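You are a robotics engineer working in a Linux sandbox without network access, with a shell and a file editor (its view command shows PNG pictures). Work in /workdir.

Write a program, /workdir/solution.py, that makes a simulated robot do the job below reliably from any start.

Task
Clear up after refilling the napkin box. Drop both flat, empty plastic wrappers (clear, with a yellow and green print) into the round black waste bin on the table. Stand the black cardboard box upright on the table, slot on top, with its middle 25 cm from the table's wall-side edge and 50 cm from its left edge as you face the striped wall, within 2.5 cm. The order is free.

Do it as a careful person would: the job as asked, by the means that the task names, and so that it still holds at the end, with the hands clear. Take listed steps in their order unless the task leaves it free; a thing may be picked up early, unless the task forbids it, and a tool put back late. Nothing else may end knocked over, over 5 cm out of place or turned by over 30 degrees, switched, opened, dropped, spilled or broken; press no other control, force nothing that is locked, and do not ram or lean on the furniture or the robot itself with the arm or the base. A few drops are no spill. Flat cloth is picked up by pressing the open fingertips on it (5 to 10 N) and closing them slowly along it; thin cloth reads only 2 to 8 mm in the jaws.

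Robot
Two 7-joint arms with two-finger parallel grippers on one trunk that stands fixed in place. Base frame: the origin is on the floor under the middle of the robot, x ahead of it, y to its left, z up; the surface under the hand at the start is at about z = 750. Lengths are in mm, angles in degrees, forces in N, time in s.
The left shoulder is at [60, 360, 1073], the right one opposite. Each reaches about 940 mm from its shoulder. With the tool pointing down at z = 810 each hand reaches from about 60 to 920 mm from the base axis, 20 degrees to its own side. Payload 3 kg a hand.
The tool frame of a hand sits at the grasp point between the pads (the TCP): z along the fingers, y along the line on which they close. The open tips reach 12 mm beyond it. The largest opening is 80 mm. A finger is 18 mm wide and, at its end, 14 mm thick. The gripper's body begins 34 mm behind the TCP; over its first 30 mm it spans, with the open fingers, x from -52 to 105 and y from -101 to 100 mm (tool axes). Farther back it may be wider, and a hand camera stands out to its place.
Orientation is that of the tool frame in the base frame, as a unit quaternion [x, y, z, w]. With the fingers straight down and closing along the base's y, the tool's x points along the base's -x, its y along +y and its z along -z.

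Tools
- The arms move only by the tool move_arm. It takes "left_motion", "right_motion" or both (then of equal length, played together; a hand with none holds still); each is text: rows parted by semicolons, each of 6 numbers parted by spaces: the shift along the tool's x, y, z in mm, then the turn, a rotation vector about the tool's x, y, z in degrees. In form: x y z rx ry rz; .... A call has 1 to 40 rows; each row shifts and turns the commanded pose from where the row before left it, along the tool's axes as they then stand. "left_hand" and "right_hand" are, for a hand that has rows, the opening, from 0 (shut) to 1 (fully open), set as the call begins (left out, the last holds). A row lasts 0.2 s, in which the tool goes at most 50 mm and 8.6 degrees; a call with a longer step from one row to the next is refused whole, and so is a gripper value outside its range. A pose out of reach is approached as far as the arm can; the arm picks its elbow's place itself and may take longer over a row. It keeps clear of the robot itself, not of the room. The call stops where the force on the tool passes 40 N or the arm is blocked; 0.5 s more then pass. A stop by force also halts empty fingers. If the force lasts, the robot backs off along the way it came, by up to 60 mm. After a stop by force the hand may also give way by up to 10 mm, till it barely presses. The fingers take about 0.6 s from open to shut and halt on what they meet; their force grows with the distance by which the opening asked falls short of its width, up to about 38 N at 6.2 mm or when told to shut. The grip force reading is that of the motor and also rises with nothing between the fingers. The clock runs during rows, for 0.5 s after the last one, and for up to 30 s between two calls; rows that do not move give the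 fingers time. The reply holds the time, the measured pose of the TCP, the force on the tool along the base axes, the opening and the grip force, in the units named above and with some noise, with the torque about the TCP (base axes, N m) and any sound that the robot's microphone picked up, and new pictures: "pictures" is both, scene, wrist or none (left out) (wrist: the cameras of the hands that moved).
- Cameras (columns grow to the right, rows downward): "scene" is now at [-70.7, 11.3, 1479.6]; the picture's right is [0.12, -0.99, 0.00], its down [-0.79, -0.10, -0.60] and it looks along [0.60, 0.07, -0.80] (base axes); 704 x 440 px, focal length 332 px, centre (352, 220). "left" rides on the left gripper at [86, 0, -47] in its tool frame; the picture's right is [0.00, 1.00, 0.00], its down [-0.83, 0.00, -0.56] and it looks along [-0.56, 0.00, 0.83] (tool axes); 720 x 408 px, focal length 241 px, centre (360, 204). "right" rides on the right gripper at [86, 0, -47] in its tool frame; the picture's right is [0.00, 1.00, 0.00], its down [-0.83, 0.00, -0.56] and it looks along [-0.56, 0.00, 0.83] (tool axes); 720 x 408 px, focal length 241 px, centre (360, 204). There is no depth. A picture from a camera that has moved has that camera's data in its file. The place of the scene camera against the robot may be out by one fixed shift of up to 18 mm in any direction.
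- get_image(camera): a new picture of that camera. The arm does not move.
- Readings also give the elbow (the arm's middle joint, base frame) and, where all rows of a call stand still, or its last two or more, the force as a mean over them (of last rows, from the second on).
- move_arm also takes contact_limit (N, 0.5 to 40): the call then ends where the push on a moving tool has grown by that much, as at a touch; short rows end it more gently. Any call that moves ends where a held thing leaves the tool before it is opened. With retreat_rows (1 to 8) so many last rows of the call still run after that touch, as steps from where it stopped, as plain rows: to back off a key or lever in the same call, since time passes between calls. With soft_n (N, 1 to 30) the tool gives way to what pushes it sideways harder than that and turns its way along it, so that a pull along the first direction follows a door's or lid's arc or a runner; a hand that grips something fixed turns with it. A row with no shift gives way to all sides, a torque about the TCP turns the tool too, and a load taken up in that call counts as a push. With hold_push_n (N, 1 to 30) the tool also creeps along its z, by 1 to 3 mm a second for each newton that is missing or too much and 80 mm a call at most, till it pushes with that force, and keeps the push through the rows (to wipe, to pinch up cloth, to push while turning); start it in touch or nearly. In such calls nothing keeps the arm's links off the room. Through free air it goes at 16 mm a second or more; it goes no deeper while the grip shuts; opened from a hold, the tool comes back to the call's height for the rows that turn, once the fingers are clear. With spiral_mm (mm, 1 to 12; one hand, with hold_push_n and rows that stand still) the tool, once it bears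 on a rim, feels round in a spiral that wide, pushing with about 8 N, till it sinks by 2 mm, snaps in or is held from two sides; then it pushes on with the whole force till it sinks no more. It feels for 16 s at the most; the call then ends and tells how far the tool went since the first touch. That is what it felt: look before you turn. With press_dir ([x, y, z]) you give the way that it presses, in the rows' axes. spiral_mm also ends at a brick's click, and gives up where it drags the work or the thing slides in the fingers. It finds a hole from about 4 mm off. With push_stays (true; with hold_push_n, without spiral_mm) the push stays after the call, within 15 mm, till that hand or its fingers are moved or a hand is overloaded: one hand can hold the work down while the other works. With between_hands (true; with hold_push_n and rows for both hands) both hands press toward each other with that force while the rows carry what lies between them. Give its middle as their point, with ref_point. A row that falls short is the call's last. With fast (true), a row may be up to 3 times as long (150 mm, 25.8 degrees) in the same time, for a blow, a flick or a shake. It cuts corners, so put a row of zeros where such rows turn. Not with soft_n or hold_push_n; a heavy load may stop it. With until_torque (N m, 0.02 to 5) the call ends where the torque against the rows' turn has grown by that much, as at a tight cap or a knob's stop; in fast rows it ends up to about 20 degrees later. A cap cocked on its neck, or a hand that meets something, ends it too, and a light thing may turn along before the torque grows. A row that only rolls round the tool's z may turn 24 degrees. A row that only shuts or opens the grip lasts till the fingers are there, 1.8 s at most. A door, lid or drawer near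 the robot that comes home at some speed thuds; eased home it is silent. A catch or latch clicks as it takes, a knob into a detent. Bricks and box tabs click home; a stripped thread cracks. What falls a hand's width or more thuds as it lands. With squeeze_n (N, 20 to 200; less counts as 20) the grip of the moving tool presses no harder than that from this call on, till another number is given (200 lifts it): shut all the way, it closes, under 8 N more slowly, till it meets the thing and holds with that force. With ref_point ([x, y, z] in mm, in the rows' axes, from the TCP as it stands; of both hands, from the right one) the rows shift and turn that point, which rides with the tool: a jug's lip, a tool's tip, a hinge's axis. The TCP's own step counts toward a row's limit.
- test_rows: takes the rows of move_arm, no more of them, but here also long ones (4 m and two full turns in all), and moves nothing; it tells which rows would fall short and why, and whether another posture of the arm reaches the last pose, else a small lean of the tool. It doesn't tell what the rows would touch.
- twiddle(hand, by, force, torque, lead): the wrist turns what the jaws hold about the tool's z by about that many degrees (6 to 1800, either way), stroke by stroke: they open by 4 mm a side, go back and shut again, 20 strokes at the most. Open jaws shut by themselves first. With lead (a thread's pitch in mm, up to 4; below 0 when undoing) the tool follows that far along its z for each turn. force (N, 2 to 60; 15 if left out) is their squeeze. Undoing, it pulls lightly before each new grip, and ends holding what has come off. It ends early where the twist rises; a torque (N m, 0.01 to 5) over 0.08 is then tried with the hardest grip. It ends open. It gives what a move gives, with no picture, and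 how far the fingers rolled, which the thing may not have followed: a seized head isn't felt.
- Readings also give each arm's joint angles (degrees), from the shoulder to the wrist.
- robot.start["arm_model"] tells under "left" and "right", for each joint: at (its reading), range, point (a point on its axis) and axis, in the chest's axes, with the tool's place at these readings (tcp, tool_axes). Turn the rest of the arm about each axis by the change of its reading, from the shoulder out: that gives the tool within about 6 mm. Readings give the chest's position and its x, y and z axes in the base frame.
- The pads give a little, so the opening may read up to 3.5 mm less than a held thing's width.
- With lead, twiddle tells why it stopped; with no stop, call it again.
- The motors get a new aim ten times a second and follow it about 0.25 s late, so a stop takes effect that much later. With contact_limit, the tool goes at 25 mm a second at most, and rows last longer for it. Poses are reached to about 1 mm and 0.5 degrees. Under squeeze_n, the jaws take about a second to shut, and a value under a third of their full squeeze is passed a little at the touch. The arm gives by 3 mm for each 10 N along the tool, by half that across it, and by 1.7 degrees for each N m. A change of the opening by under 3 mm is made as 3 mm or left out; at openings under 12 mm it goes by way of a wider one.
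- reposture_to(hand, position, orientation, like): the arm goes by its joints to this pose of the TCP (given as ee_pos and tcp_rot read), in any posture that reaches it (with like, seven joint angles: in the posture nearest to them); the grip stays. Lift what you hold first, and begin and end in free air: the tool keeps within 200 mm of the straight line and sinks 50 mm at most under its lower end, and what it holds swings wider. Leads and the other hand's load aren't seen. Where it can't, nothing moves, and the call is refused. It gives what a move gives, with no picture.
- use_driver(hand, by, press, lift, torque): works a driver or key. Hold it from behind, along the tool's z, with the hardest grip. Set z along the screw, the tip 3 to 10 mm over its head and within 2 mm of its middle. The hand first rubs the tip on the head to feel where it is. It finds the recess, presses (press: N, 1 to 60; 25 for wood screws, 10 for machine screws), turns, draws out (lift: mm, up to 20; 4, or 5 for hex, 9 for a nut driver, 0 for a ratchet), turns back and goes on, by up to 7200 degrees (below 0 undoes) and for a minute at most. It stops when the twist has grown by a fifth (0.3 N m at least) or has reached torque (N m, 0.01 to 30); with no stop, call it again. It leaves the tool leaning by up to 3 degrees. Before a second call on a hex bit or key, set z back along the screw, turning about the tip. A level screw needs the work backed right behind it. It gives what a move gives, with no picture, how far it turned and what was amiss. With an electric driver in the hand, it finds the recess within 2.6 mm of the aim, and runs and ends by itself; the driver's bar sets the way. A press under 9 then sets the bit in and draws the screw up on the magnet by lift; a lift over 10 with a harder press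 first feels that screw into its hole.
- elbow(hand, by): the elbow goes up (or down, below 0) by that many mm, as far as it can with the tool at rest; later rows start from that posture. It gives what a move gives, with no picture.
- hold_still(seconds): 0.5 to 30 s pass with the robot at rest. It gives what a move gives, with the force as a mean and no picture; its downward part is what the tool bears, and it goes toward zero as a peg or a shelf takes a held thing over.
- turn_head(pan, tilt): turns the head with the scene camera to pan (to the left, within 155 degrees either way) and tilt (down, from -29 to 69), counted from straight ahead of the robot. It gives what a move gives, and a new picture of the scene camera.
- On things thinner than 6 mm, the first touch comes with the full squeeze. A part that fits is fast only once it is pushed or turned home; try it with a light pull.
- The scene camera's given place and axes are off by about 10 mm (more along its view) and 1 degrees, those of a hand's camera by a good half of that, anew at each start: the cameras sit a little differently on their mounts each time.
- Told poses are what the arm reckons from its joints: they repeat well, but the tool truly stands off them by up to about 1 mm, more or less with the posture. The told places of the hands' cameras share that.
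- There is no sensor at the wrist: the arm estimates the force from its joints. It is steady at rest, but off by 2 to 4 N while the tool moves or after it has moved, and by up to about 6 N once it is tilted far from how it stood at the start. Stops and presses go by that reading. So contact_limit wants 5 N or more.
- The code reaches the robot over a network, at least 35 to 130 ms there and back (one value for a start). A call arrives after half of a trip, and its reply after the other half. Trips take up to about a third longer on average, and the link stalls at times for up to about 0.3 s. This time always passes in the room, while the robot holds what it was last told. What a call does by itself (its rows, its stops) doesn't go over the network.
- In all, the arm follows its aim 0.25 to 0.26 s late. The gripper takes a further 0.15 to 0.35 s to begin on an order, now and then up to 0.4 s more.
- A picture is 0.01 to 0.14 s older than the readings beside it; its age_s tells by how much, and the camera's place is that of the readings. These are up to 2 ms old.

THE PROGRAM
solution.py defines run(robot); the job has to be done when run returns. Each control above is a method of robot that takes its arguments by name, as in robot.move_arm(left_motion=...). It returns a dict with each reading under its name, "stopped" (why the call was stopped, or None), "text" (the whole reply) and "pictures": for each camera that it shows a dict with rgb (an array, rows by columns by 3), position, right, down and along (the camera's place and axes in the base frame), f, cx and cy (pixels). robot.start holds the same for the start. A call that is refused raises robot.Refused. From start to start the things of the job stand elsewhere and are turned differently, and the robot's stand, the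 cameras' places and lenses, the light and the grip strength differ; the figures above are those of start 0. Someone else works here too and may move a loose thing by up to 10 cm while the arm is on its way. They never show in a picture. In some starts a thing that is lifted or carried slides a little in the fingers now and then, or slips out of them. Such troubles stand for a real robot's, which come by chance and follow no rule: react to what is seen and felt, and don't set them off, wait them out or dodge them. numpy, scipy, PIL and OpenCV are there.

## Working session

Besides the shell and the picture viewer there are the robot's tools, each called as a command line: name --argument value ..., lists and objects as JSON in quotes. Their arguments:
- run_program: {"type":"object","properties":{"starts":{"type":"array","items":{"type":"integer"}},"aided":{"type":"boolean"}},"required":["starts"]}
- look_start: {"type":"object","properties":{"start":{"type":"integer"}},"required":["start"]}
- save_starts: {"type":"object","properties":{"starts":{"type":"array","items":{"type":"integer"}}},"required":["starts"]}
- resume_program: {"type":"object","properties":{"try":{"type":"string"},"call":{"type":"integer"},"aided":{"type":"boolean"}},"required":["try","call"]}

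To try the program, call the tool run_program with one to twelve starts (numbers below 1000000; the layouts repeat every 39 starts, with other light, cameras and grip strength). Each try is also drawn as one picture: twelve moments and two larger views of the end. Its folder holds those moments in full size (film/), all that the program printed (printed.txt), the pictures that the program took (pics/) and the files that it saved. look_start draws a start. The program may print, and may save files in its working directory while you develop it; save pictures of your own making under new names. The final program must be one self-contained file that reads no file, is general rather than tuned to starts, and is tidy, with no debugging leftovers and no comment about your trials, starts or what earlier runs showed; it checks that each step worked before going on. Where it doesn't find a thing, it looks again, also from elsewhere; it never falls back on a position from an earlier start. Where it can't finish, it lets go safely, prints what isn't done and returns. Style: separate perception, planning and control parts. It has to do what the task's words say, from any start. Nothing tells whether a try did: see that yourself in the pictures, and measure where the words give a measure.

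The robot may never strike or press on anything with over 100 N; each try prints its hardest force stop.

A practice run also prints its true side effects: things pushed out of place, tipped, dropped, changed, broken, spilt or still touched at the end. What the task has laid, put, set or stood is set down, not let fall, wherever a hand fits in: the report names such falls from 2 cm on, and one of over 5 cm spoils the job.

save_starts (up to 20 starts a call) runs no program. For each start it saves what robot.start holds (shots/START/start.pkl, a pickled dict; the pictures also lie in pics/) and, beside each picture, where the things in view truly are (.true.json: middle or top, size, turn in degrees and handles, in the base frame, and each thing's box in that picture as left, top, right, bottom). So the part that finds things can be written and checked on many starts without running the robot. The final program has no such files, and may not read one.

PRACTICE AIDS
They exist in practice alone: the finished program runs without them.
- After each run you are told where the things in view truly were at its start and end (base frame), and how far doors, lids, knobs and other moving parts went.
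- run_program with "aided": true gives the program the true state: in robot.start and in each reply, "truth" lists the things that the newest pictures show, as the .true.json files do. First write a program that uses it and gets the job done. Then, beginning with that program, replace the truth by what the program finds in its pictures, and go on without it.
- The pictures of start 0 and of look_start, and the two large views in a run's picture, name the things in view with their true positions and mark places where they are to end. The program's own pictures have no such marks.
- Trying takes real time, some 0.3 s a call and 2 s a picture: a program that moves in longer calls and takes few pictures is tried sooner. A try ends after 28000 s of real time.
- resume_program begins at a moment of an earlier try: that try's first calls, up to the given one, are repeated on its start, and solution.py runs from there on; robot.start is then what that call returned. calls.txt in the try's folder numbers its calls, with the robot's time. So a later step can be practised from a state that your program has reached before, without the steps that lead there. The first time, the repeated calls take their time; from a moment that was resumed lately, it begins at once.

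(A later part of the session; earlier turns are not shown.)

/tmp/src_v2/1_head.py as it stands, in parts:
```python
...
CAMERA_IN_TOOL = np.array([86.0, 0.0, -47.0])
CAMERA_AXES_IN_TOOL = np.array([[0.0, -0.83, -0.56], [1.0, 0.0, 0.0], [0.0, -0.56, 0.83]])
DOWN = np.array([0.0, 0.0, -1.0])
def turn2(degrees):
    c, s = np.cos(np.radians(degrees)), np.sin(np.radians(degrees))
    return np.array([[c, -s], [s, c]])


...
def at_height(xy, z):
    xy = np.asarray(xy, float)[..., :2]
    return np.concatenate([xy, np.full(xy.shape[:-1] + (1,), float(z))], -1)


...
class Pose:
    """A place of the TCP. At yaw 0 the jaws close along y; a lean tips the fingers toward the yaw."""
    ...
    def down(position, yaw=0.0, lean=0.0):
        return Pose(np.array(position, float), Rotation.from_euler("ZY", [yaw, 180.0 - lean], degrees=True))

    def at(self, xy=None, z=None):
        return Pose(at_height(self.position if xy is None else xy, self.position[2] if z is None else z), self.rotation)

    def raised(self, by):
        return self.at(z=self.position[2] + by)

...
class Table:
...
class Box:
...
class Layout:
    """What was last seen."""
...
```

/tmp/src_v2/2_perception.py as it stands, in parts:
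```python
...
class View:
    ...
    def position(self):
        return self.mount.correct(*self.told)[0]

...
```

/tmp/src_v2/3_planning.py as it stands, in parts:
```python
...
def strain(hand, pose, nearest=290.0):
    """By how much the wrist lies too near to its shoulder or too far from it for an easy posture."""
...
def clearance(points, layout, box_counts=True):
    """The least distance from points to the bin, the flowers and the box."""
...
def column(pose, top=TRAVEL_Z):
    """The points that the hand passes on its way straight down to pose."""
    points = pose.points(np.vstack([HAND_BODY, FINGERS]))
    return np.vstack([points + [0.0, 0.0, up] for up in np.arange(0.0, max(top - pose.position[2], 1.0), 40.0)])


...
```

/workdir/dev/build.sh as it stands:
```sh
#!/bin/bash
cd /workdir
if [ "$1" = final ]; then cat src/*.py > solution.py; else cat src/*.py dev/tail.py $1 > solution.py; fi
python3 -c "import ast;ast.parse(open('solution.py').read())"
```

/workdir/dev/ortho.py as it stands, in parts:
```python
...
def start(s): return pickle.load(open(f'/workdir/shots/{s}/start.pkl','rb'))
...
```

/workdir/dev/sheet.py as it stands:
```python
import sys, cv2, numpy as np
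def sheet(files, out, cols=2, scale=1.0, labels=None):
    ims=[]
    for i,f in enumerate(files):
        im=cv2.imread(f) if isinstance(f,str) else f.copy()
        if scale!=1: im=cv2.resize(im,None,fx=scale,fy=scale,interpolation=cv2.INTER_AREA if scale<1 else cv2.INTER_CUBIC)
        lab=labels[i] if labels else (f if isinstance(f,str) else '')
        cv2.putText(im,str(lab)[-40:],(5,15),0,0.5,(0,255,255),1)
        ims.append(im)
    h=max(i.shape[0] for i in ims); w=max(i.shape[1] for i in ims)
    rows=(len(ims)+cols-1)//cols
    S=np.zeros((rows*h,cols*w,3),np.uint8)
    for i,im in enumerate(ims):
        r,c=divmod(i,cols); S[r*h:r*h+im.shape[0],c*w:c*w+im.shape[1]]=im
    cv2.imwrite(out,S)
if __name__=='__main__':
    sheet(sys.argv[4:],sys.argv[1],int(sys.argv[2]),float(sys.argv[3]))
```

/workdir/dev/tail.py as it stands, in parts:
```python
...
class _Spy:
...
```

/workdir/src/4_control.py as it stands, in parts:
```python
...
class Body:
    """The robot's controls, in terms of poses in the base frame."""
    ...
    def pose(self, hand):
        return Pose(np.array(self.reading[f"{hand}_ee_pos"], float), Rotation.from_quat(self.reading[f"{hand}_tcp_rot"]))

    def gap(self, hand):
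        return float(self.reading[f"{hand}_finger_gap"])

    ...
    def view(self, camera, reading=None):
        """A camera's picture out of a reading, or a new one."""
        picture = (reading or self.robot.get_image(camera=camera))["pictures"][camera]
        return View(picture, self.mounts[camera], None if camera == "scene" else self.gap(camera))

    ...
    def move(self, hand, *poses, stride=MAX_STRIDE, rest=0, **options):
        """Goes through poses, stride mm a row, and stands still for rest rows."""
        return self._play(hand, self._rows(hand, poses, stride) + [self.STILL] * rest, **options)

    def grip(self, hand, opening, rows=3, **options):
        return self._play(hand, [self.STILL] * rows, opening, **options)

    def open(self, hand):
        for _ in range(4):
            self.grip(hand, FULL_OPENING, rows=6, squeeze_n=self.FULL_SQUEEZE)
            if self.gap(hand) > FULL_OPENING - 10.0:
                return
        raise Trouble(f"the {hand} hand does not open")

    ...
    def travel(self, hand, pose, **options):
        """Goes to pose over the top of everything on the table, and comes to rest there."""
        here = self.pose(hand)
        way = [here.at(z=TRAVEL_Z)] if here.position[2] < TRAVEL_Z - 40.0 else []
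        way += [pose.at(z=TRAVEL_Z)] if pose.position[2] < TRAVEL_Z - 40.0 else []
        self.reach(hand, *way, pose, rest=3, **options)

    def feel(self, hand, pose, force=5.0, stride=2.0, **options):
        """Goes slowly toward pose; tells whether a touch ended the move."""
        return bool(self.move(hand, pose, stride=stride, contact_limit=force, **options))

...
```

```bash
cd /workdir && cat > exp/e18.py <<'EOF'
from PIL import Image as _I
def run(robot):
    robot=_Spy(robot); b=Body(robot)
    c=np.array([365.,475.,755.])
    for k,(yaw,lean,dz) in enumerate(((0,-45,70),(-80,0,50),(70,-10,50))):
        p=Pose.down(np.zeros(3),yaw,lean)
        axis=p.rotation.apply(CAMERA_AXES_IN_TOOL[:,2])
        eye=c-axis*170
        p=Pose(eye-p.rotation.apply(CAMERA_IN_TOOL),p.rotation)
        p=p.at(z=max(p.position[2],815))
        b.move('left',b.pose('left').at(z=950),p.at(z=950),p,rest=2,opening=80.0)
        v=b.view('left'); _I.fromarray(v.rgb.astype(np.uint8)).save(f'close{k}.png')
EOF
dev/build.sh exp/e18.py; grep -n -e '^> survey' -A1 runs/051_start120/log.txt | sed -n '7,12p' | cut -c1-80
```

```text
76:> survey
77-  52 t96.2 left [498.8, 29.9, 1270.4] F [-1.0, 0.5, 0.9] gap 79.9 G 0.1 q46 [
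--
116:> survey
117-  78 t161.8 left [501.7, 30.5, 1270.0] F [0.3, 1.0, 0.9] gap 79.9 G 0.1 q46 
--
```

resume_program --try "051_start120" --call 58

```text
start 120: the program ran to its end; ended at 117 s after 6 calls; force stops 0; side effects: none; picture: runs/052_start120/film.png
truly, at the start (base frame, mm): spare 12-napkin pack wrapper middle [361.0, 479.0, 753.0]; waste bin middle [479.0, -210.0, 883.0], turned 86.0 degrees; 36-napkin pack wrapper middle [591.0, 490.0, 759.0]; slotted cardboard box middle [560.0, 219.0, 791.0], turned 0.0 degrees; table top [700.0, 121.0, 750.0], turned -90.0 degrees
truly, at the end (base frame, mm): spare 12-napkin pack wrapper middle [363.0, 480.0, 757.0]; waste bin middle [479.0, -210.0, 883.0], turned 86.0 degrees; 36-napkin pack wrapper middle [591.0, 490.0, 759.0]; slotted cardboard box middle [720.0, 248.0, 791.0], turned 0.0 degrees; table top [700.0, 121.0, 750.0], turned -90.0 degrees; box end flap middle [630.0, 248.0, 792.0], turned to -0.0 degrees (shut 0.0, open 90.0)
truly, parts that move: box end flap turns from 0 (shut) to 90 (open) degrees: 0 at the start, 0 to 0 on the way, -0 at the end
```

```bash
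cd /workdir && python3 dev/sheet.py view/a.png 2 1.3 runs/052_start120/close*.png
```

```text
(no output)
```

View /workdir/view/a.png

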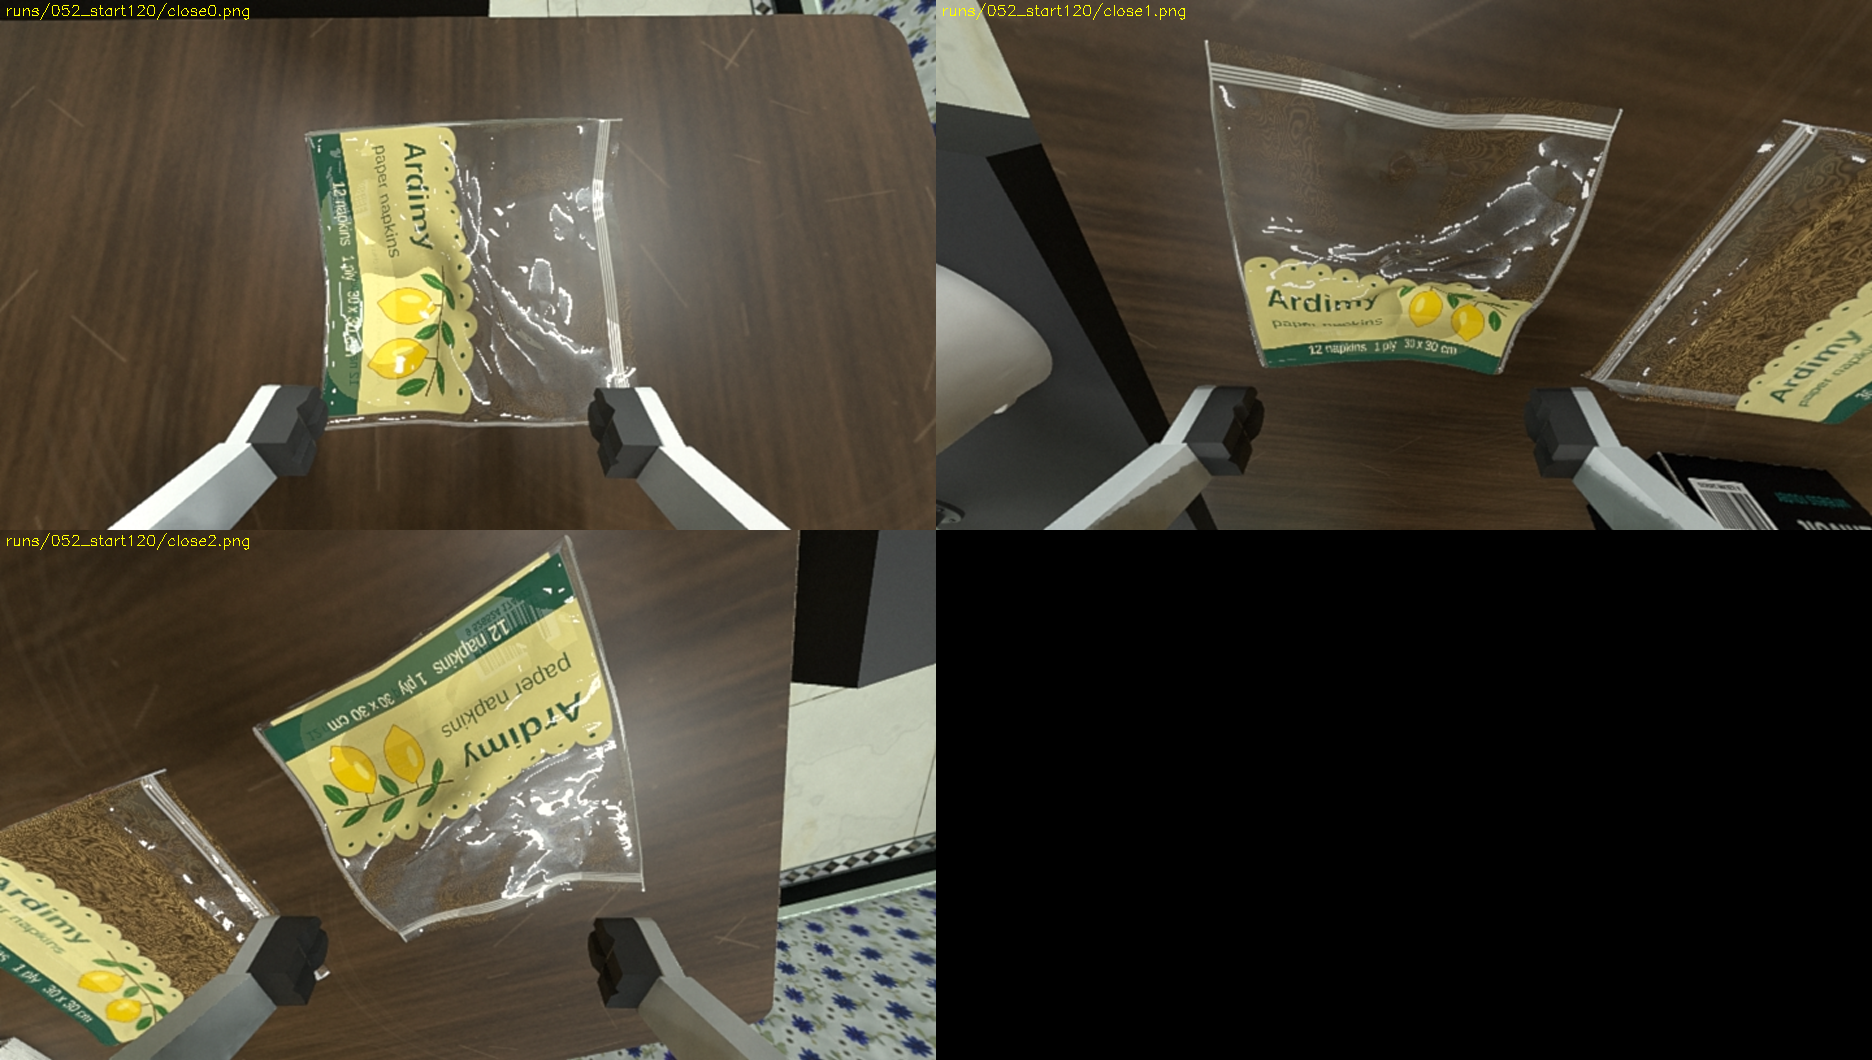

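```bash
cd /workdir && cp -r src /tmp/src_v3_steps && cp /tmp/src_v2/* src/ && cat > exp/trial.py <<'EOF'
import random as _random, json as _json, os as _os
def _setup(robot):
    robot=_Spy(robot); b=Body(robot)
    T={t['name']:t for t in robot.start['truth']}
    top=np.array(T['table']['top'][:2])
    rng=_random.Random(int(abs(robot.start['left_ee_pos'][0])*1000+robot.start['pictures']['scene']['rgb'].sum()))
    L=Layout(); L.table=Table(top+[270,630],0.0)
    L.bin=np.array(T['waste bin']['centre'][:2]) if 'waste bin' in T else None
    if 'slotted cardboard box' in T: L.box=Box(np.array(T['slotted cardboard box']['centre'][:2]),0.0)
    return robot,b,top,rng,L
def _easy(xy,yaw,L,leans=(0,-8,-16,-24,-32),nearest=305):
    # lean away from the shoulder, about the closing axis
    best=None
    for lean in leans:
        p=Pose.down(at_height(xy,762),yaw,lean); s=strain('left',p,nearest=nearest)
        if clearance(column(p),L)>12 and (best is None or s<best[0]-3): best=(s,p,lean)
    return best if best and best[0]<35 else None
def _trial(b,robot,p,tag,opening=64.0,push=4.5,fold=26.0,squeeze=20.0,rise=6.0,pic=False):
    out=[tag]
    def T(f):
        t=_time.time(); t0=b.reading['t']; st=f() or ''
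        s='B' if 'blocked' in st else 'L' if 'left the' in st else 'T' if 'changed' in st else '!!' if 'limit' in st else ''
        return b.reading['t']-t0,_time.time()-t,s
    b.travel('left',p.raised(70),opening=opening,squeeze_n=200,within=40)
    b.move('left',p.raised(22),stride=10); b.feel('left',p.raised(-8))
    press={"hold_push_n": push, "press_dir": b.pose('left').rotation.inv().apply(DOWN).tolist()} if push else {}
    if push: b.grip('left',None,**press)
    out.append('z%.1f'%b.pose('left').position[2])
    for k in range(10):
        sim,real,s=T(lambda:b.grip('left',fold,rows=3,squeeze_n=squeeze,**press))
        out.append('%.0f(%.1f/%.0f)%s'%(b.gap('left'),sim,real,s) if k==0 else '%.0f%s'%(b.gap('left'),s))
        if b.gap('left')<fold+4: break
    if k: out.append('JAM')
    if pic: b.view('left')
    if fold>0:
        z=b.pose('left').position[2]; sim,real,s=T(lambda:b.move('left',b.pose('left').raised(rise),stride=2,contact_limit=15)); out.append('r%.1f%s'%(b.pose('left').position[2]-z,s))
        for k in range(4):
            sim,real,s=T(lambda:b.grip('left',0.0,rows=3,squeeze_n=20.0)); out.append('%.1f%s'%(b.gap('left'),s))
            if b.gap('left')<4: break
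    lag=False
    for up in (9,25,100):
        z=b.pose('left').position[2]; sim,real,s=T(lambda:b.move('left',b.pose('left').raised(up),stride=up/5,**({'contact_limit':15} if up<50 else {})))
        d=b.pose('left').position[2]-z; out.append('u%.0f/%.0f%s'%(d,real,s))
        if d<up-4: lag=True; break
    out.append('gap%.1f'%b.gap('left')); out.append('LAG' if lag else 'ok' if b.gap('left')>0.7 else 'MISS')
    if pic: b.view('scene'); b.view('left')
    open('trial.txt','a').write(' '.join(out)+'\n')
    return not lag
EOF
cat > exp/e19.py <<'EOF'
def run(robot):
    robot,b,top,rng,L=_setup(robot); c=top+[-339,359]; U=rng.uniform
    for _ in range(200):
        v=rng.choice(['corner','offedge','fast'])
        if v=='corner':
            s=rng.choice([1,-1]); d=U(22,34); off=np.array([82-d*0.707,s*(88-d*0.707)]); yaw=s*45+U(-4,4); kw=dict(opening=80.0,push=3.0,fold=14.0,rise=2.0); tag=f'corner s{s} d{d:.0f}'
        elif v=='offedge':
            s=rng.choice([1,-1]); off=np.array([U(20,50),s*(90-30)]); yaw=U(-4,4); kw=dict(opening=80.0,fold=20.0); tag=f'offedge s{s}'
        else:
            off=np.array([U(0,30),U(-10,10)]); yaw=U(0,15); kw=dict(squeeze=200.0); tag='fast'
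        e=_easy(c+off,yaw,L)
        if e: break
    _trial(b,robot,e[1],f'{tag} {off.round()} l{e[2]}',pic=True,**kw)
EOF
dev/build.sh "exp/trial.py exp/e19.py"
```

```text
(no output)
```

run_program --starts '[1032,1033,1034,1035,1036,1037,1038,1039,1040,1041,1042,1043]' --aided true

```text
start 1032: the program ran to its end; ended at 22 s after 13 calls; force stops 0; side effects: spare wrapper is still touched; picture: runs/053_start1032/film.png
truly, at the start (base frame, mm): spare 12-napkin pack wrapper middle [411.0, 479.0, 753.0]; waste bin middle [531.0, -203.0, 883.0], turned -77.0 degrees; 36-napkin pack wrapper middle [641.0, 490.0, 759.0]; slotted cardboard box middle [433.0, 216.0, 791.0], turned 0.0 degrees; table top [750.0, 120.0, 750.0], turned -90.0 degrees
truly, at the end (base frame, mm): spare 12-napkin pack wrapper middle [408.0, 462.0, 850.0]; waste bin middle [531.0, -203.0, 883.0], turned -77.0 degrees; 36-napkin pack wrapper middle [641.0, 490.0, 759.0]; slotted cardboard box middle [433.0, 216.0, 791.0], turned 0.0 degrees; table top [750.0, 120.0, 750.0], turned -90.0 degrees; tuck tab middle [351.0, 216.0, 829.0], turned to 3.1 degrees (shut 0.0, open 80.0); box end flap middle [343.0, 216.0, 792.0], turned to 0.0 degrees (shut 0.0, open 90.0)
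truly, parts that move: tuck tab turns from 0 (shut) to 80 (open) degrees: 3.1 at the start, 3.1 to 3.1 on the way, 3.1 at the end; box end flap turns from 0 (shut) to 90 (open) degrees: 0 at the start, 0 to 0 on the way, 0 at the end

start 1033: the program ran to its end; ended at 26 s after 13 calls; force stops 0; side effects: spare wrapper is still touched; picture: runs/053_start1033/film.png
truly, at the start (base frame, mm): spare 12-napkin pack wrapper middle [361.0, 479.0, 753.0]; waste bin middle [457.0, -197.0, 883.0], turned -79.0 degrees; 36-napkin pack wrapper middle [591.0, 490.0, 759.0]; slotted cardboard box middle [515.0, 274.0, 791.0], turned 0.0 degrees; table top [700.0, 120.0, 750.0], turned -90.0 degrees
truly, at the end (base frame, mm): spare 12-napkin pack wrapper middle [361.0, 515.0, 863.0]; waste bin middle [457.0, -197.0, 883.0], turned -79.0 degrees; 36-napkin pack wrapper middle [591.0, 490.0, 759.0]; slotted cardboard box middle [515.0, 274.0, 791.0], turned 0.0 degrees; table top [700.0, 120.0, 750.0], turned -90.0 degrees; box end flap middle [425.0, 274.0, 792.0], turned to 0.0 degrees (shut 0.0, open 90.0)
truly, parts that move: tuck tab turns from 0 (shut) to 80 (open) degrees: 3.1 at the start, 3.1 to 3.1 on the way, 3.1 at the end; box end flap turns from 0 (shut) to 90 (open) degrees: 0 at the start, 0 to 0 on the way, 0 at the end

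start 1034: the program ran to its end; ended at 20 s after 13 calls; force stops 0; side effects: spare wrapper is still touched; picture: runs/053_start1034/film.png
truly, at the start (base frame, mm): spare 12-napkin pack wrapper middle [411.0, 479.0, 753.0]; waste bin middle [529.0, -175.0, 883.0], turned 101.0 degrees; 36-napkin pack wrapper middle [641.0, 490.0, 759.0]; slotted cardboard box middle [413.0, 275.0, 791.0], turned 0.0 degrees; table top [750.0, 120.0, 750.0], turned -90.0 degrees
truly, at the end (base frame, mm): spare 12-napkin pack wrapper middle [414.0, 480.0, 880.0]; waste bin middle [529.0, -175.0, 883.0], turned 101.0 degrees; 36-napkin pack wrapper middle [641.0, 490.0, 759.0]; slotted cardboard box middle [413.0, 275.0, 791.0], turned 0.0 degrees; table top [750.0, 120.0, 750.0], turned -90.0 degrees; box end flap middle [323.0, 275.0, 792.0], turned to 0.0 degrees (shut 0.0, open 90.0)
truly, parts that move: box end flap turns from 0 (shut) to 90 (open) degrees: 0 at the start, 0 to 0 on the way, 0 at the end

start 1035: the program ran to its end; ended at 31 s after 23 calls; force stops 0; side effects: spare wrapper is still touched; picture: runs/053_start1035/film.png
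truly, at the start (base frame, mm): spare 12-napkin pack wrapper middle [361.0, 479.0, 753.0]; waste bin middle [499.0, -203.0, 883.0], turned 179.0 degrees; 36-napkin pack wrapper middle [591.0, 490.0, 759.0]; slotted cardboard box middle [333.0, 171.0, 791.0], turned 0.0 degrees; table top [700.0, 120.0, 750.0], turned -90.0 degrees
truly, at the end (base frame, mm): spare 12-napkin pack wrapper middle [361.0, 479.0, 761.0]; waste bin middle [499.0, -203.0, 883.0], turned 179.0 degrees; 36-napkin pack wrapper middle [591.0, 490.0, 759.0]; slotted cardboard box middle [333.0, 171.0, 791.0], turned 0.0 degrees; table top [700.0, 120.0, 750.0], turned -90.0 degrees; box end flap middle [243.0, 171.0, 792.0], turned to 0.0 degrees (shut 0.0, open 90.0)
truly, parts that move: box end flap turns from 0 (shut) to 90 (open) degrees: 0 at the start, 0 to 0 on the way, 0 at the end

start 1036: the program ran to its end; ended at 21 s after 13 calls; force stops 0; side effects: none; picture: runs/053_start1036/film.png
truly, at the start (base frame, mm): spare 12-napkin pack wrapper middle [361.0, 479.0, 753.0]; waste bin middle [482.0, -169.0, 883.0], turned 180.0 degrees; 36-napkin pack wrapper middle [591.0, 490.0, 759.0]; slotted cardboard box middle [321.0, 243.0, 791.0], turned 0.0 degrees; table top [700.0, 120.0, 750.0], turned -90.0 degrees; artificial rose bunch middle [694.0, 55.0, 879.0], turned -90.0 degrees
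truly, at the end (base frame, mm): spare 12-napkin pack wrapper middle [362.0, 475.0, 753.0]; waste bin middle [482.0, -169.0, 883.0], turned 180.0 degrees; 36-napkin pack wrapper middle [591.0, 490.0, 759.0]; slotted cardboard box middle [321.0, 243.0, 791.0], turned 0.0 degrees; table top [700.0, 120.0, 750.0], turned -90.0 degrees; box end flap middle [231.0, 243.0, 792.0], turned to 0.0 degrees (shut 0.0, open 90.0)
truly, parts that move: box end flap turns from 0 (shut) to 90 (open) degrees: 0 at the start, 0 to 0 on the way, 0 at the end

start 1037: the program ran to its end; ended at 22 s after 13 calls; force stops 0; side effects: none; picture: runs/053_start1037/film.png
truly, at the start (base frame, mm): spare 12-napkin pack wrapper middle [361.0, 429.0, 753.0]; waste bin middle [462.0, -122.0, 883.0], turned -118.0 degrees; 36-napkin pack wrapper middle [591.0, 440.0, 759.0]; slotted cardboard box middle [500.0, 219.0, 791.0], turned 0.0 degrees; table top [700.0, 70.0, 750.0], turned -90.0 degrees
truly, at the end (base frame, mm): spare 12-napkin pack wrapper middle [363.0, 432.0, 753.0]; waste bin middle [462.0, -122.0, 883.0], turned -118.0 degrees; 36-napkin pack wrapper middle [591.0, 440.0, 759.0]; slotted cardboard box middle [500.0, 219.0, 791.0], turned 0.0 degrees; table top [700.0, 70.0, 750.0], turned -90.0 degrees; tuck tab middle [418.0, 219.0, 829.0], turned to 3.1 degrees (shut 0.0, open 80.0); box end flap middle [410.0, 219.0, 792.0], turned to 0.0 degrees (shut 0.0, open 90.0)
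truly, parts that move: box end flap turns from 0 (shut) to 90 (open) degrees: 0 at the start, 0 to 0 on the way, 0 at the end; tuck tab turns from 0 (shut) to 80 (open) degrees: 3.1 at the start, 3.1 to 3.1 on the way, 3.1 at the end

start 1038: the program ran to its end; ended at 21 s after 13 calls; force stops 0; side effects: spare wrapper is still touched; picture: runs/053_start1038/film.png
truly, at the start (base frame, mm): spare 12-napkin pack wrapper middle [361.0, 429.0, 753.0]; waste bin middle [454.0, -166.0, 883.0], turned 7.0 degrees; 36-napkin pack wrapper middle [591.0, 440.0, 759.0]; slotted cardboard box middle [393.0, 127.0, 791.0], turned 0.0 degrees; table top [700.0, 70.0, 750.0], turned -90.0 degrees
truly, at the end (base frame, mm): spare 12-napkin pack wrapper middle [359.0, 428.0, 880.0]; waste bin middle [454.0, -166.0, 883.0], turned 7.0 degrees; 36-napkin pack wrapper middle [591.0, 440.0, 759.0]; slotted cardboard box middle [393.0, 127.0, 791.0], turned 0.0 degrees; table top [700.0, 70.0, 750.0], turned -90.0 degrees; rear dust flap middle [305.0, 171.0, 789.0], turned to 1.5 degrees (shut 0.0, open 120.0); box end flap middle [303.0, 127.0, 792.0], turned to 0.0 degrees (shut 0.0, open 90.0)
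truly, parts that move: box end flap turns from 0 (shut) to 90 (open) degrees: 0 at the start, 0 to 0 on the way, 0 at the end; rear dust flap turns from 0 (shut) to 120 (open) degrees: 1.5 at the start, 1.5 to 1.5 on the way, 1.5 at the end

start 1039: the program ran to its end; ended at 21 s after 13 calls; force stops 0; side effects: spare wrapper is still touched; picture: runs/053_start1039/film.png
truly, at the start (base frame, mm): spare 12-napkin pack wrapper middle [411.0, 479.0, 753.0]; waste bin middle [531.0, -49.0, 883.0], turned -15.0 degrees; 36-napkin pack wrapper middle [641.0, 490.0, 759.0]; slotted cardboard box middle [590.0, 228.0, 791.0], turned 0.0 degrees; table top [750.0, 120.0, 750.0], turned -90.0 degrees
truly, at the end (base frame, mm): spare 12-napkin pack wrapper middle [412.0, 486.0, 880.0]; waste bin middle [531.0, -49.0, 883.0], turned -15.0 degrees; 36-napkin pack wrapper middle [641.0, 490.0, 759.0]; slotted cardboard box middle [590.0, 228.0, 791.0], turned 0.0 degrees; table top [750.0, 120.0, 750.0], turned -90.0 degrees; tuck tab middle [508.0, 228.0, 829.0], turned to 3.1 degrees (shut 0.0, open 80.0); box end flap middle [500.0, 228.0, 792.0], turned to 0.0 degrees (shut 0.0, open 90.0)
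truly, parts that move: box end flap turns from 0 (shut) to 90 (open) degrees: 0 at the start, 0 to 0 on the way, 0 at the end; tuck tab turns from 0 (shut) to 80 (open) degrees: 3.1 at the start, 3.1 to 3.1 on the way, 3.1 at the end

start 1040: the program ran to its end; ended at 22 s after 13 calls; force stops 0; side effects: spare wrapper is still touched; picture: runs/053_start1040/film.png
truly, at the start (base frame, mm): spare 12-napkin pack wrapper middle [361.0, 379.0, 753.0]; waste bin middle [487.0, -239.0, 883.0], turned -178.0 degrees; 36-napkin pack wrapper middle [591.0, 390.0, 759.0]; slotted cardboard box middle [547.0, 119.0, 791.0], turned 0.0 degrees; table top [700.0, 20.0, 750.0], turned -90.0 degrees
truly, at the end (base frame, mm): spare 12-napkin pack wrapper middle [370.0, 348.0, 852.0]; waste bin middle [487.0, -239.0, 883.0], turned -178.0 degrees; 36-napkin pack wrapper middle [591.0, 390.0, 759.0]; slotted cardboard box middle [547.0, 119.0, 791.0], turned 0.0 degrees; table top [700.0, 20.0, 750.0], turned -90.0 degrees; tuck tab middle [465.0, 119.0, 829.0], turned to 3.1 degrees (shut 0.0, open 80.0); box end flap middle [457.0, 119.0, 792.0], turned to 0.0 degrees (shut 0.0, open 90.0)
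truly, parts that move: tuck tab turns from 0 (shut) to 80 (open) degrees: 3.1 at the start, 3.1 to 3.1 on the way, 3.1 at the end; box end flap turns from 0 (shut) to 90 (open) degrees: 0 at the start, 0 to 0 on the way, 0 at the end

start 1041: the program ran to its end; ended at 22 s after 13 calls; force stops 0; side effects: spare wrapper is still touched; picture: runs/053_start1041/film.png
truly, at the start (base frame, mm): spare 12-napkin pack wrapper middle [361.0, 479.0, 753.0]; waste bin middle [447.0, -214.0, 883.0], turned 92.0 degrees; 36-napkin pack wrapper middle [591.0, 490.0, 759.0]; slotted cardboard box middle [380.0, 70.0, 791.0], turned 0.0 degrees; table top [700.0, 120.0, 750.0], turned -90.0 degrees
truly, at the end (base frame, mm): spare 12-napkin pack wrapper middle [365.0, 486.0, 869.0]; waste bin middle [447.0, -214.0, 883.0], turned 92.0 degrees; 36-napkin pack wrapper middle [591.0, 490.0, 759.0]; slotted cardboard box middle [380.0, 70.0, 791.0], turned 0.0 degrees; table top [700.0, 120.0, 750.0], turned -90.0 degrees; box end flap middle [290.0, 70.0, 792.0], turned to 0.0 degrees (shut 0.0, open 90.0)
truly, parts that move: box end flap turns from 0 (shut) to 90 (open) degrees: 0 at the start, 0 to 0 on the way, 0 at the end

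start 1042: the program ran to its end; ended at 23 s after 13 calls; force stops 0; side effects: spare wrapper is still touched; picture: runs/053_start1042/film.png
truly, at the start (base frame, mm): spare 12-napkin pack wrapper middle [361.0, 429.0, 753.0]; waste bin middle [371.0, -220.0, 883.0], turned -90.0 degrees; 36-napkin pack wrapper middle [591.0, 440.0, 759.0]; slotted cardboard box middle [414.0, 62.0, 791.0], turned 0.0 degrees; table top [700.0, 70.0, 750.0], turned -90.0 degrees; artificial rose bunch middle [719.0, 5.0, 879.0], turned -90.0 degrees
truly, at the end (base frame, mm): spare 12-napkin pack wrapper middle [397.0, 438.0, 844.0]; waste bin middle [371.0, -220.0, 883.0], turned -90.0 degrees; 36-napkin pack wrapper middle [591.0, 440.0, 759.0]; slotted cardboard box middle [414.0, 62.0, 791.0], turned 0.0 degrees; table top [700.0, 70.0, 750.0], turned -90.0 degrees
truly, parts that move: box end flap turns from 0 (shut) to 90 (open) degrees: 0 at the start, 0 to 0 on the way, 0 at the end

start 1043: the program ran to its end; ended at 22 s after 13 calls; force stops 0; side effects: spare wrapper is still touched; picture: runs/053_start1043/film.png
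truly, at the start (base frame, mm): spare 12-napkin pack wrapper middle [361.0, 429.0, 753.0]; waste bin middle [512.0, -236.0, 883.0], turned 171.0 degrees; 36-napkin pack wrapper middle [591.0, 440.0, 759.0]; slotted cardboard box middle [409.0, 222.0, 791.0], turned 0.0 degrees; table top [700.0, 70.0, 750.0], turned -90.0 degrees
truly, at the end (base frame, mm): spare 12-napkin pack wrapper middle [364.0, 435.0, 872.0]; waste bin middle [512.0, -236.0, 883.0], turned 171.0 degrees; 36-napkin pack wrapper middle [591.0, 440.0, 759.0]; slotted cardboard box middle [409.0, 222.0, 791.0], turned 0.0 degrees; table top [700.0, 70.0, 750.0], turned -90.0 degrees; tuck tab middle [327.0, 222.0, 829.0], turned to 3.1 degrees (shut 0.0, open 80.0); box end flap middle [319.0, 222.0, 792.0], turned to 0.0 degrees (shut 0.0, open 90.0)
truly, parts that move: box end flap turns from 0 (shut) to 90 (open) degrees: 0 at the start, 0 to 0 on the way, 0 at the end; tuck tab turns from 0 (shut) to 80 (open) degrees: 3.1 at the start, 3.1 to 3.1 on the way, 3.1 at the end
```

```bash
cd /workdir; grep . runs/053_*/trial.txt | sed 's/runs.053_start//; s/.trial.txt//' | sort -t: -k2
```

```text
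1032:corner s-1 d28 [ 62. -68.] l0 z762.7 12(4.3/23) r1.3 1.7 u8/8 u25/8 u100/9 gap1.7 ok
1042:corner s1 d25 [65. 71.] l0 z763.0 12(3.8/17) r1.1 1.8 u9/6 u26/7 u100/5 gap1.8 ok
1038:fast [ 1. -9.] l-24 z765.8 24(2.2/23) r0.1T 2.0 u7/8 u25/9 u101/8 gap2.0 ok
1043:fast [ 8. -6.] l-24 z765.9 26(2.4/17) r4.4 1.6 u9/5 u25/6 u100/4 gap1.6 ok
1035:fast [10. -7.] l-16 z765.0 34(2.2/20) 33 33 33 33 33 33 33 33 33 JAM r0.0 32.6 32.3 32.3 32.1 u0/8 gap32.1 LAG
1037:fast [12. -9.] l-16 z765.1 24(3.3/30) r4.9 0.0 u8/4 u25/3 u100/2 gap0.0 MISS
1036:fast [13.  3.] l-16 z765.1 26(1.8/13) r4.7 0.0 u9/4 u25/2 u100/2 gap0.0 MISS
1041:fast [16.  1.] l-16 z765.5 24(2.7/23) r5.8 1.9 u8/7 u25/8 u100/6 gap1.9 ok
1039:fast [16.  7.] l0 z763.4 26(1.6/9) r4.8 1.8 u9/8 u24/10 u100/8 gap1.8 ok
1034:fast [20. -4.] l0 z763.0 25(2.2/15) r3.9 1.8 u9/7 u25/9 u100/10 gap1.8 ok
1040:offedge s-1 [ 35. -60.] l-16 z765.7 19(4.0/19) r4.2 1.8 u9/5 u25/6 u100/5 gap1.8 ok
1033:offedge s1 [36. 60.] l0 z762.7 20(6.1/58) r4.9 1.9 u9/8 u24/9 u101/7 gap1.9 ok
```

```bash
cd /workdir && ls runs/053_start1032/pics/*.png; python3 dev/sheet.py view/a.png 2 1.2 $(ls runs/053_start1032/pics/*left.png | tail -2) $(ls runs/053_start1042/pics/*left.png | tail -2) $(ls runs/053_start1032/pics/*scene.png | tail -1)  $(ls runs/053_start1042/pics/*scene.png | tail -1)
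```

```text
runs/053_start1032/pics/000_left.png
runs/053_start1032/pics/000_right.png
runs/053_start1032/pics/000_scene.png
runs/053_start1032/pics/008_left.png
runs/053_start1032/pics/015_scene.png
runs/053_start1032/pics/016_left.png
```

View /workdir/view/a.png

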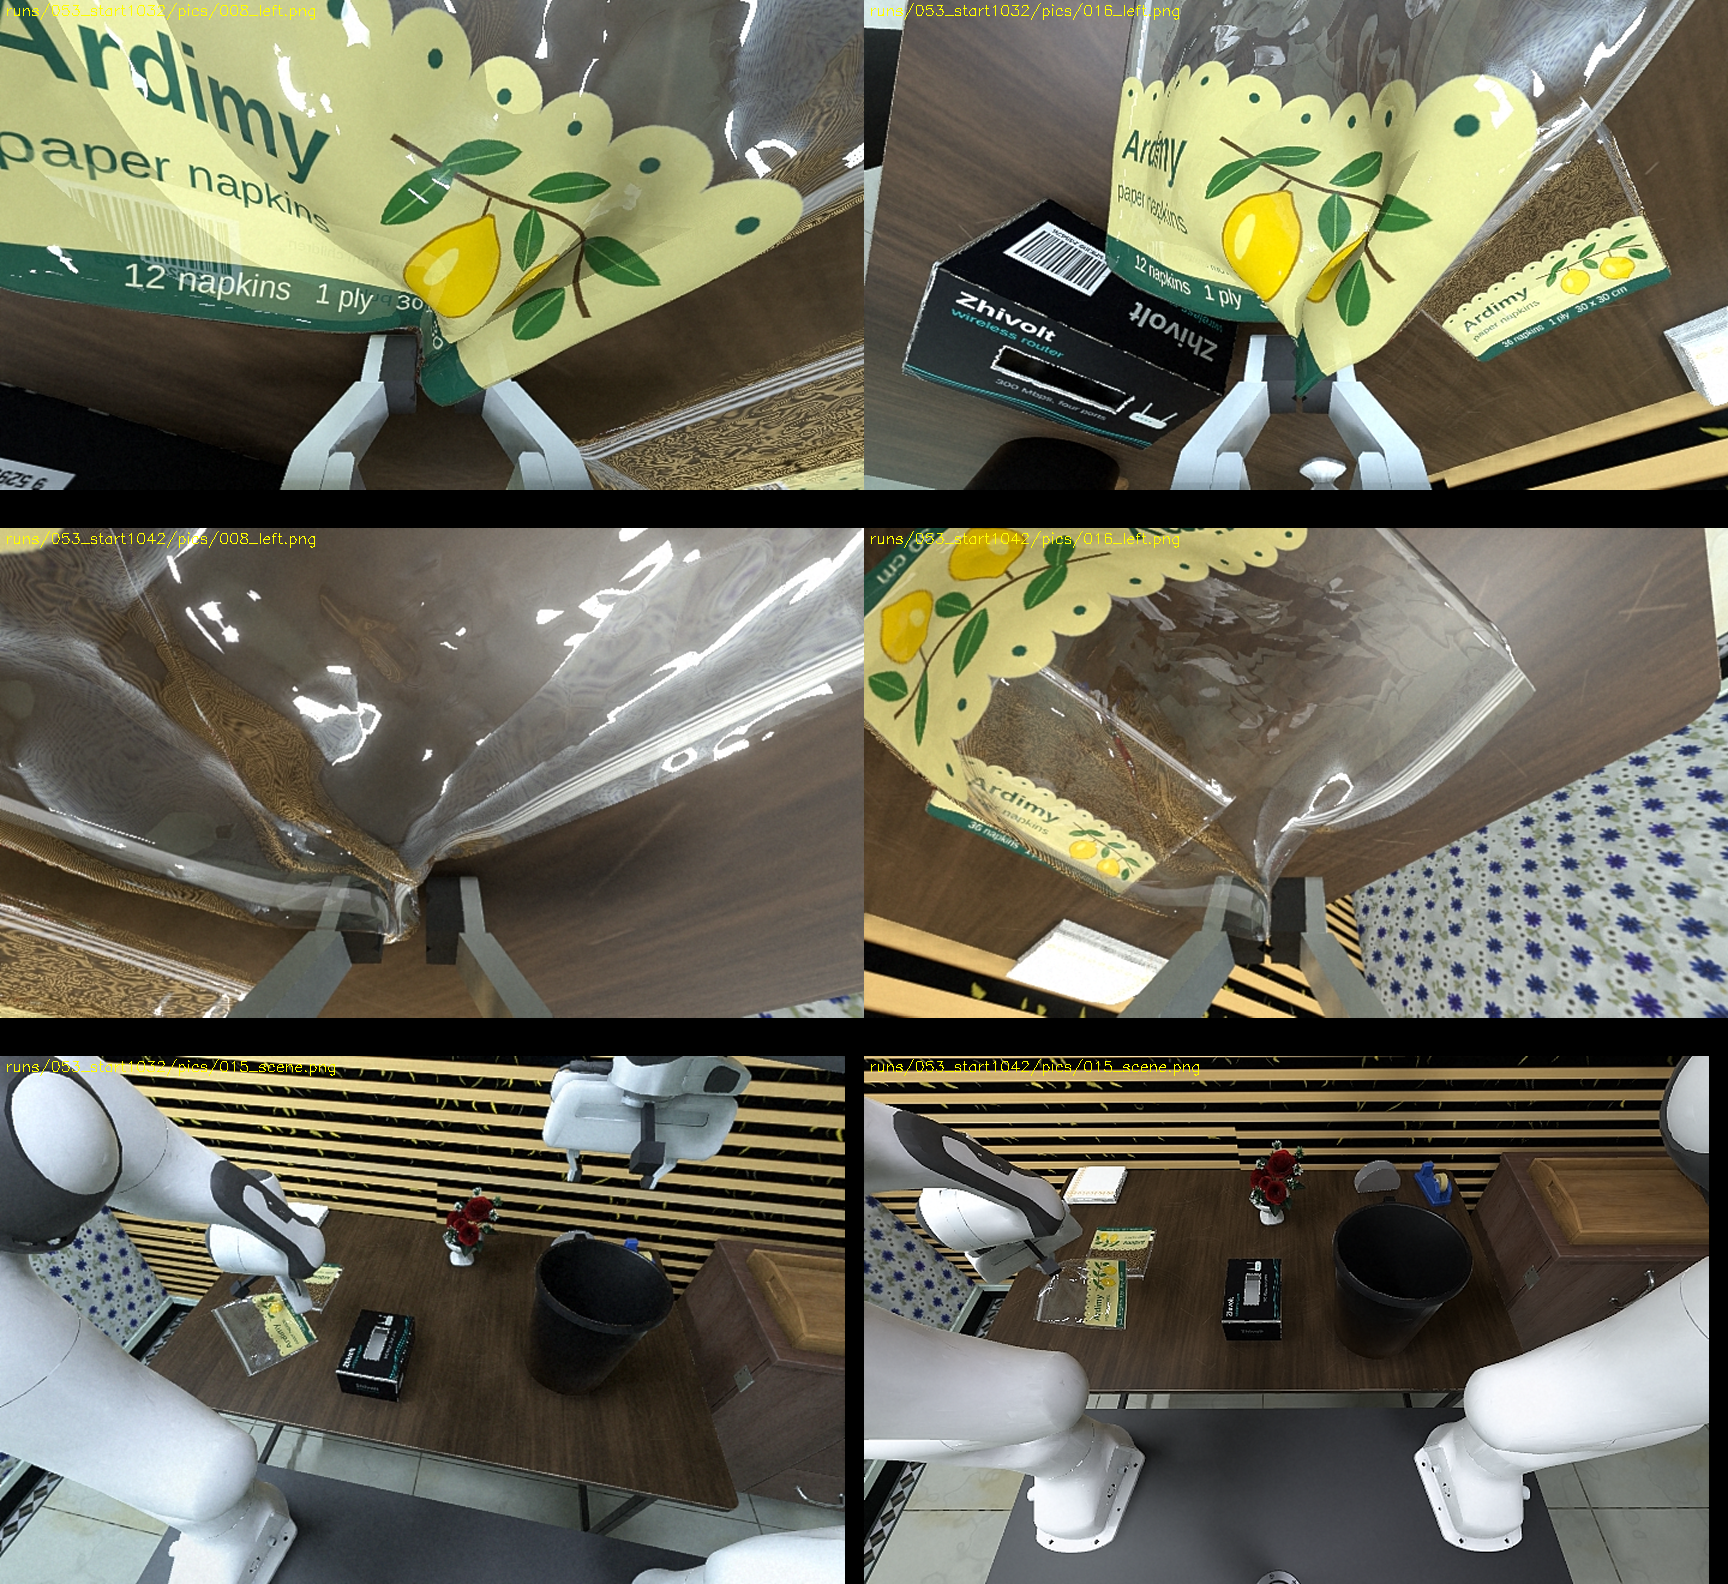

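```bash
cd /workdir && cat > exp/e20.py <<'EOF'
def _drop(b,p):
    b.move('left',p.raised(40),stride=30)
    b.grip('left',80,rows=4,squeeze_n=200); b.move('left',p.raised(150),stride=30)
def run(robot):
    robot,b,top,rng,L=_setup(robot); U=rng.uniform
    for name,c,half in (('36',top+[-109,370],np.array([88,82])),('sp',top+[-339,359],np.array([82,88]))):
        for _ in range(200):
            s=rng.choice([1,-1]); d=U(20,34); side=U(-5,5); yaw=s*45+U(-6,6)
            off=half*[1,s]+turn2(s*45)@[-d,side]
            e=_easy(c+off,yaw,L)
            if e: break
        if not _trial(b,robot,e[1],f'{name} corner s{s} d{d:.0f} e{side:.0f} l{e[2]}',opening=80.0,push=3.0,fold=14.0,rise=2.0,pic=True): break
        if name=='36': _drop(b,Pose(e[1].position+[40,0,0],e[1].rotation))
EOF
dev/build.sh "exp/trial.py exp/e20.py"
```

```text
(no output)
```

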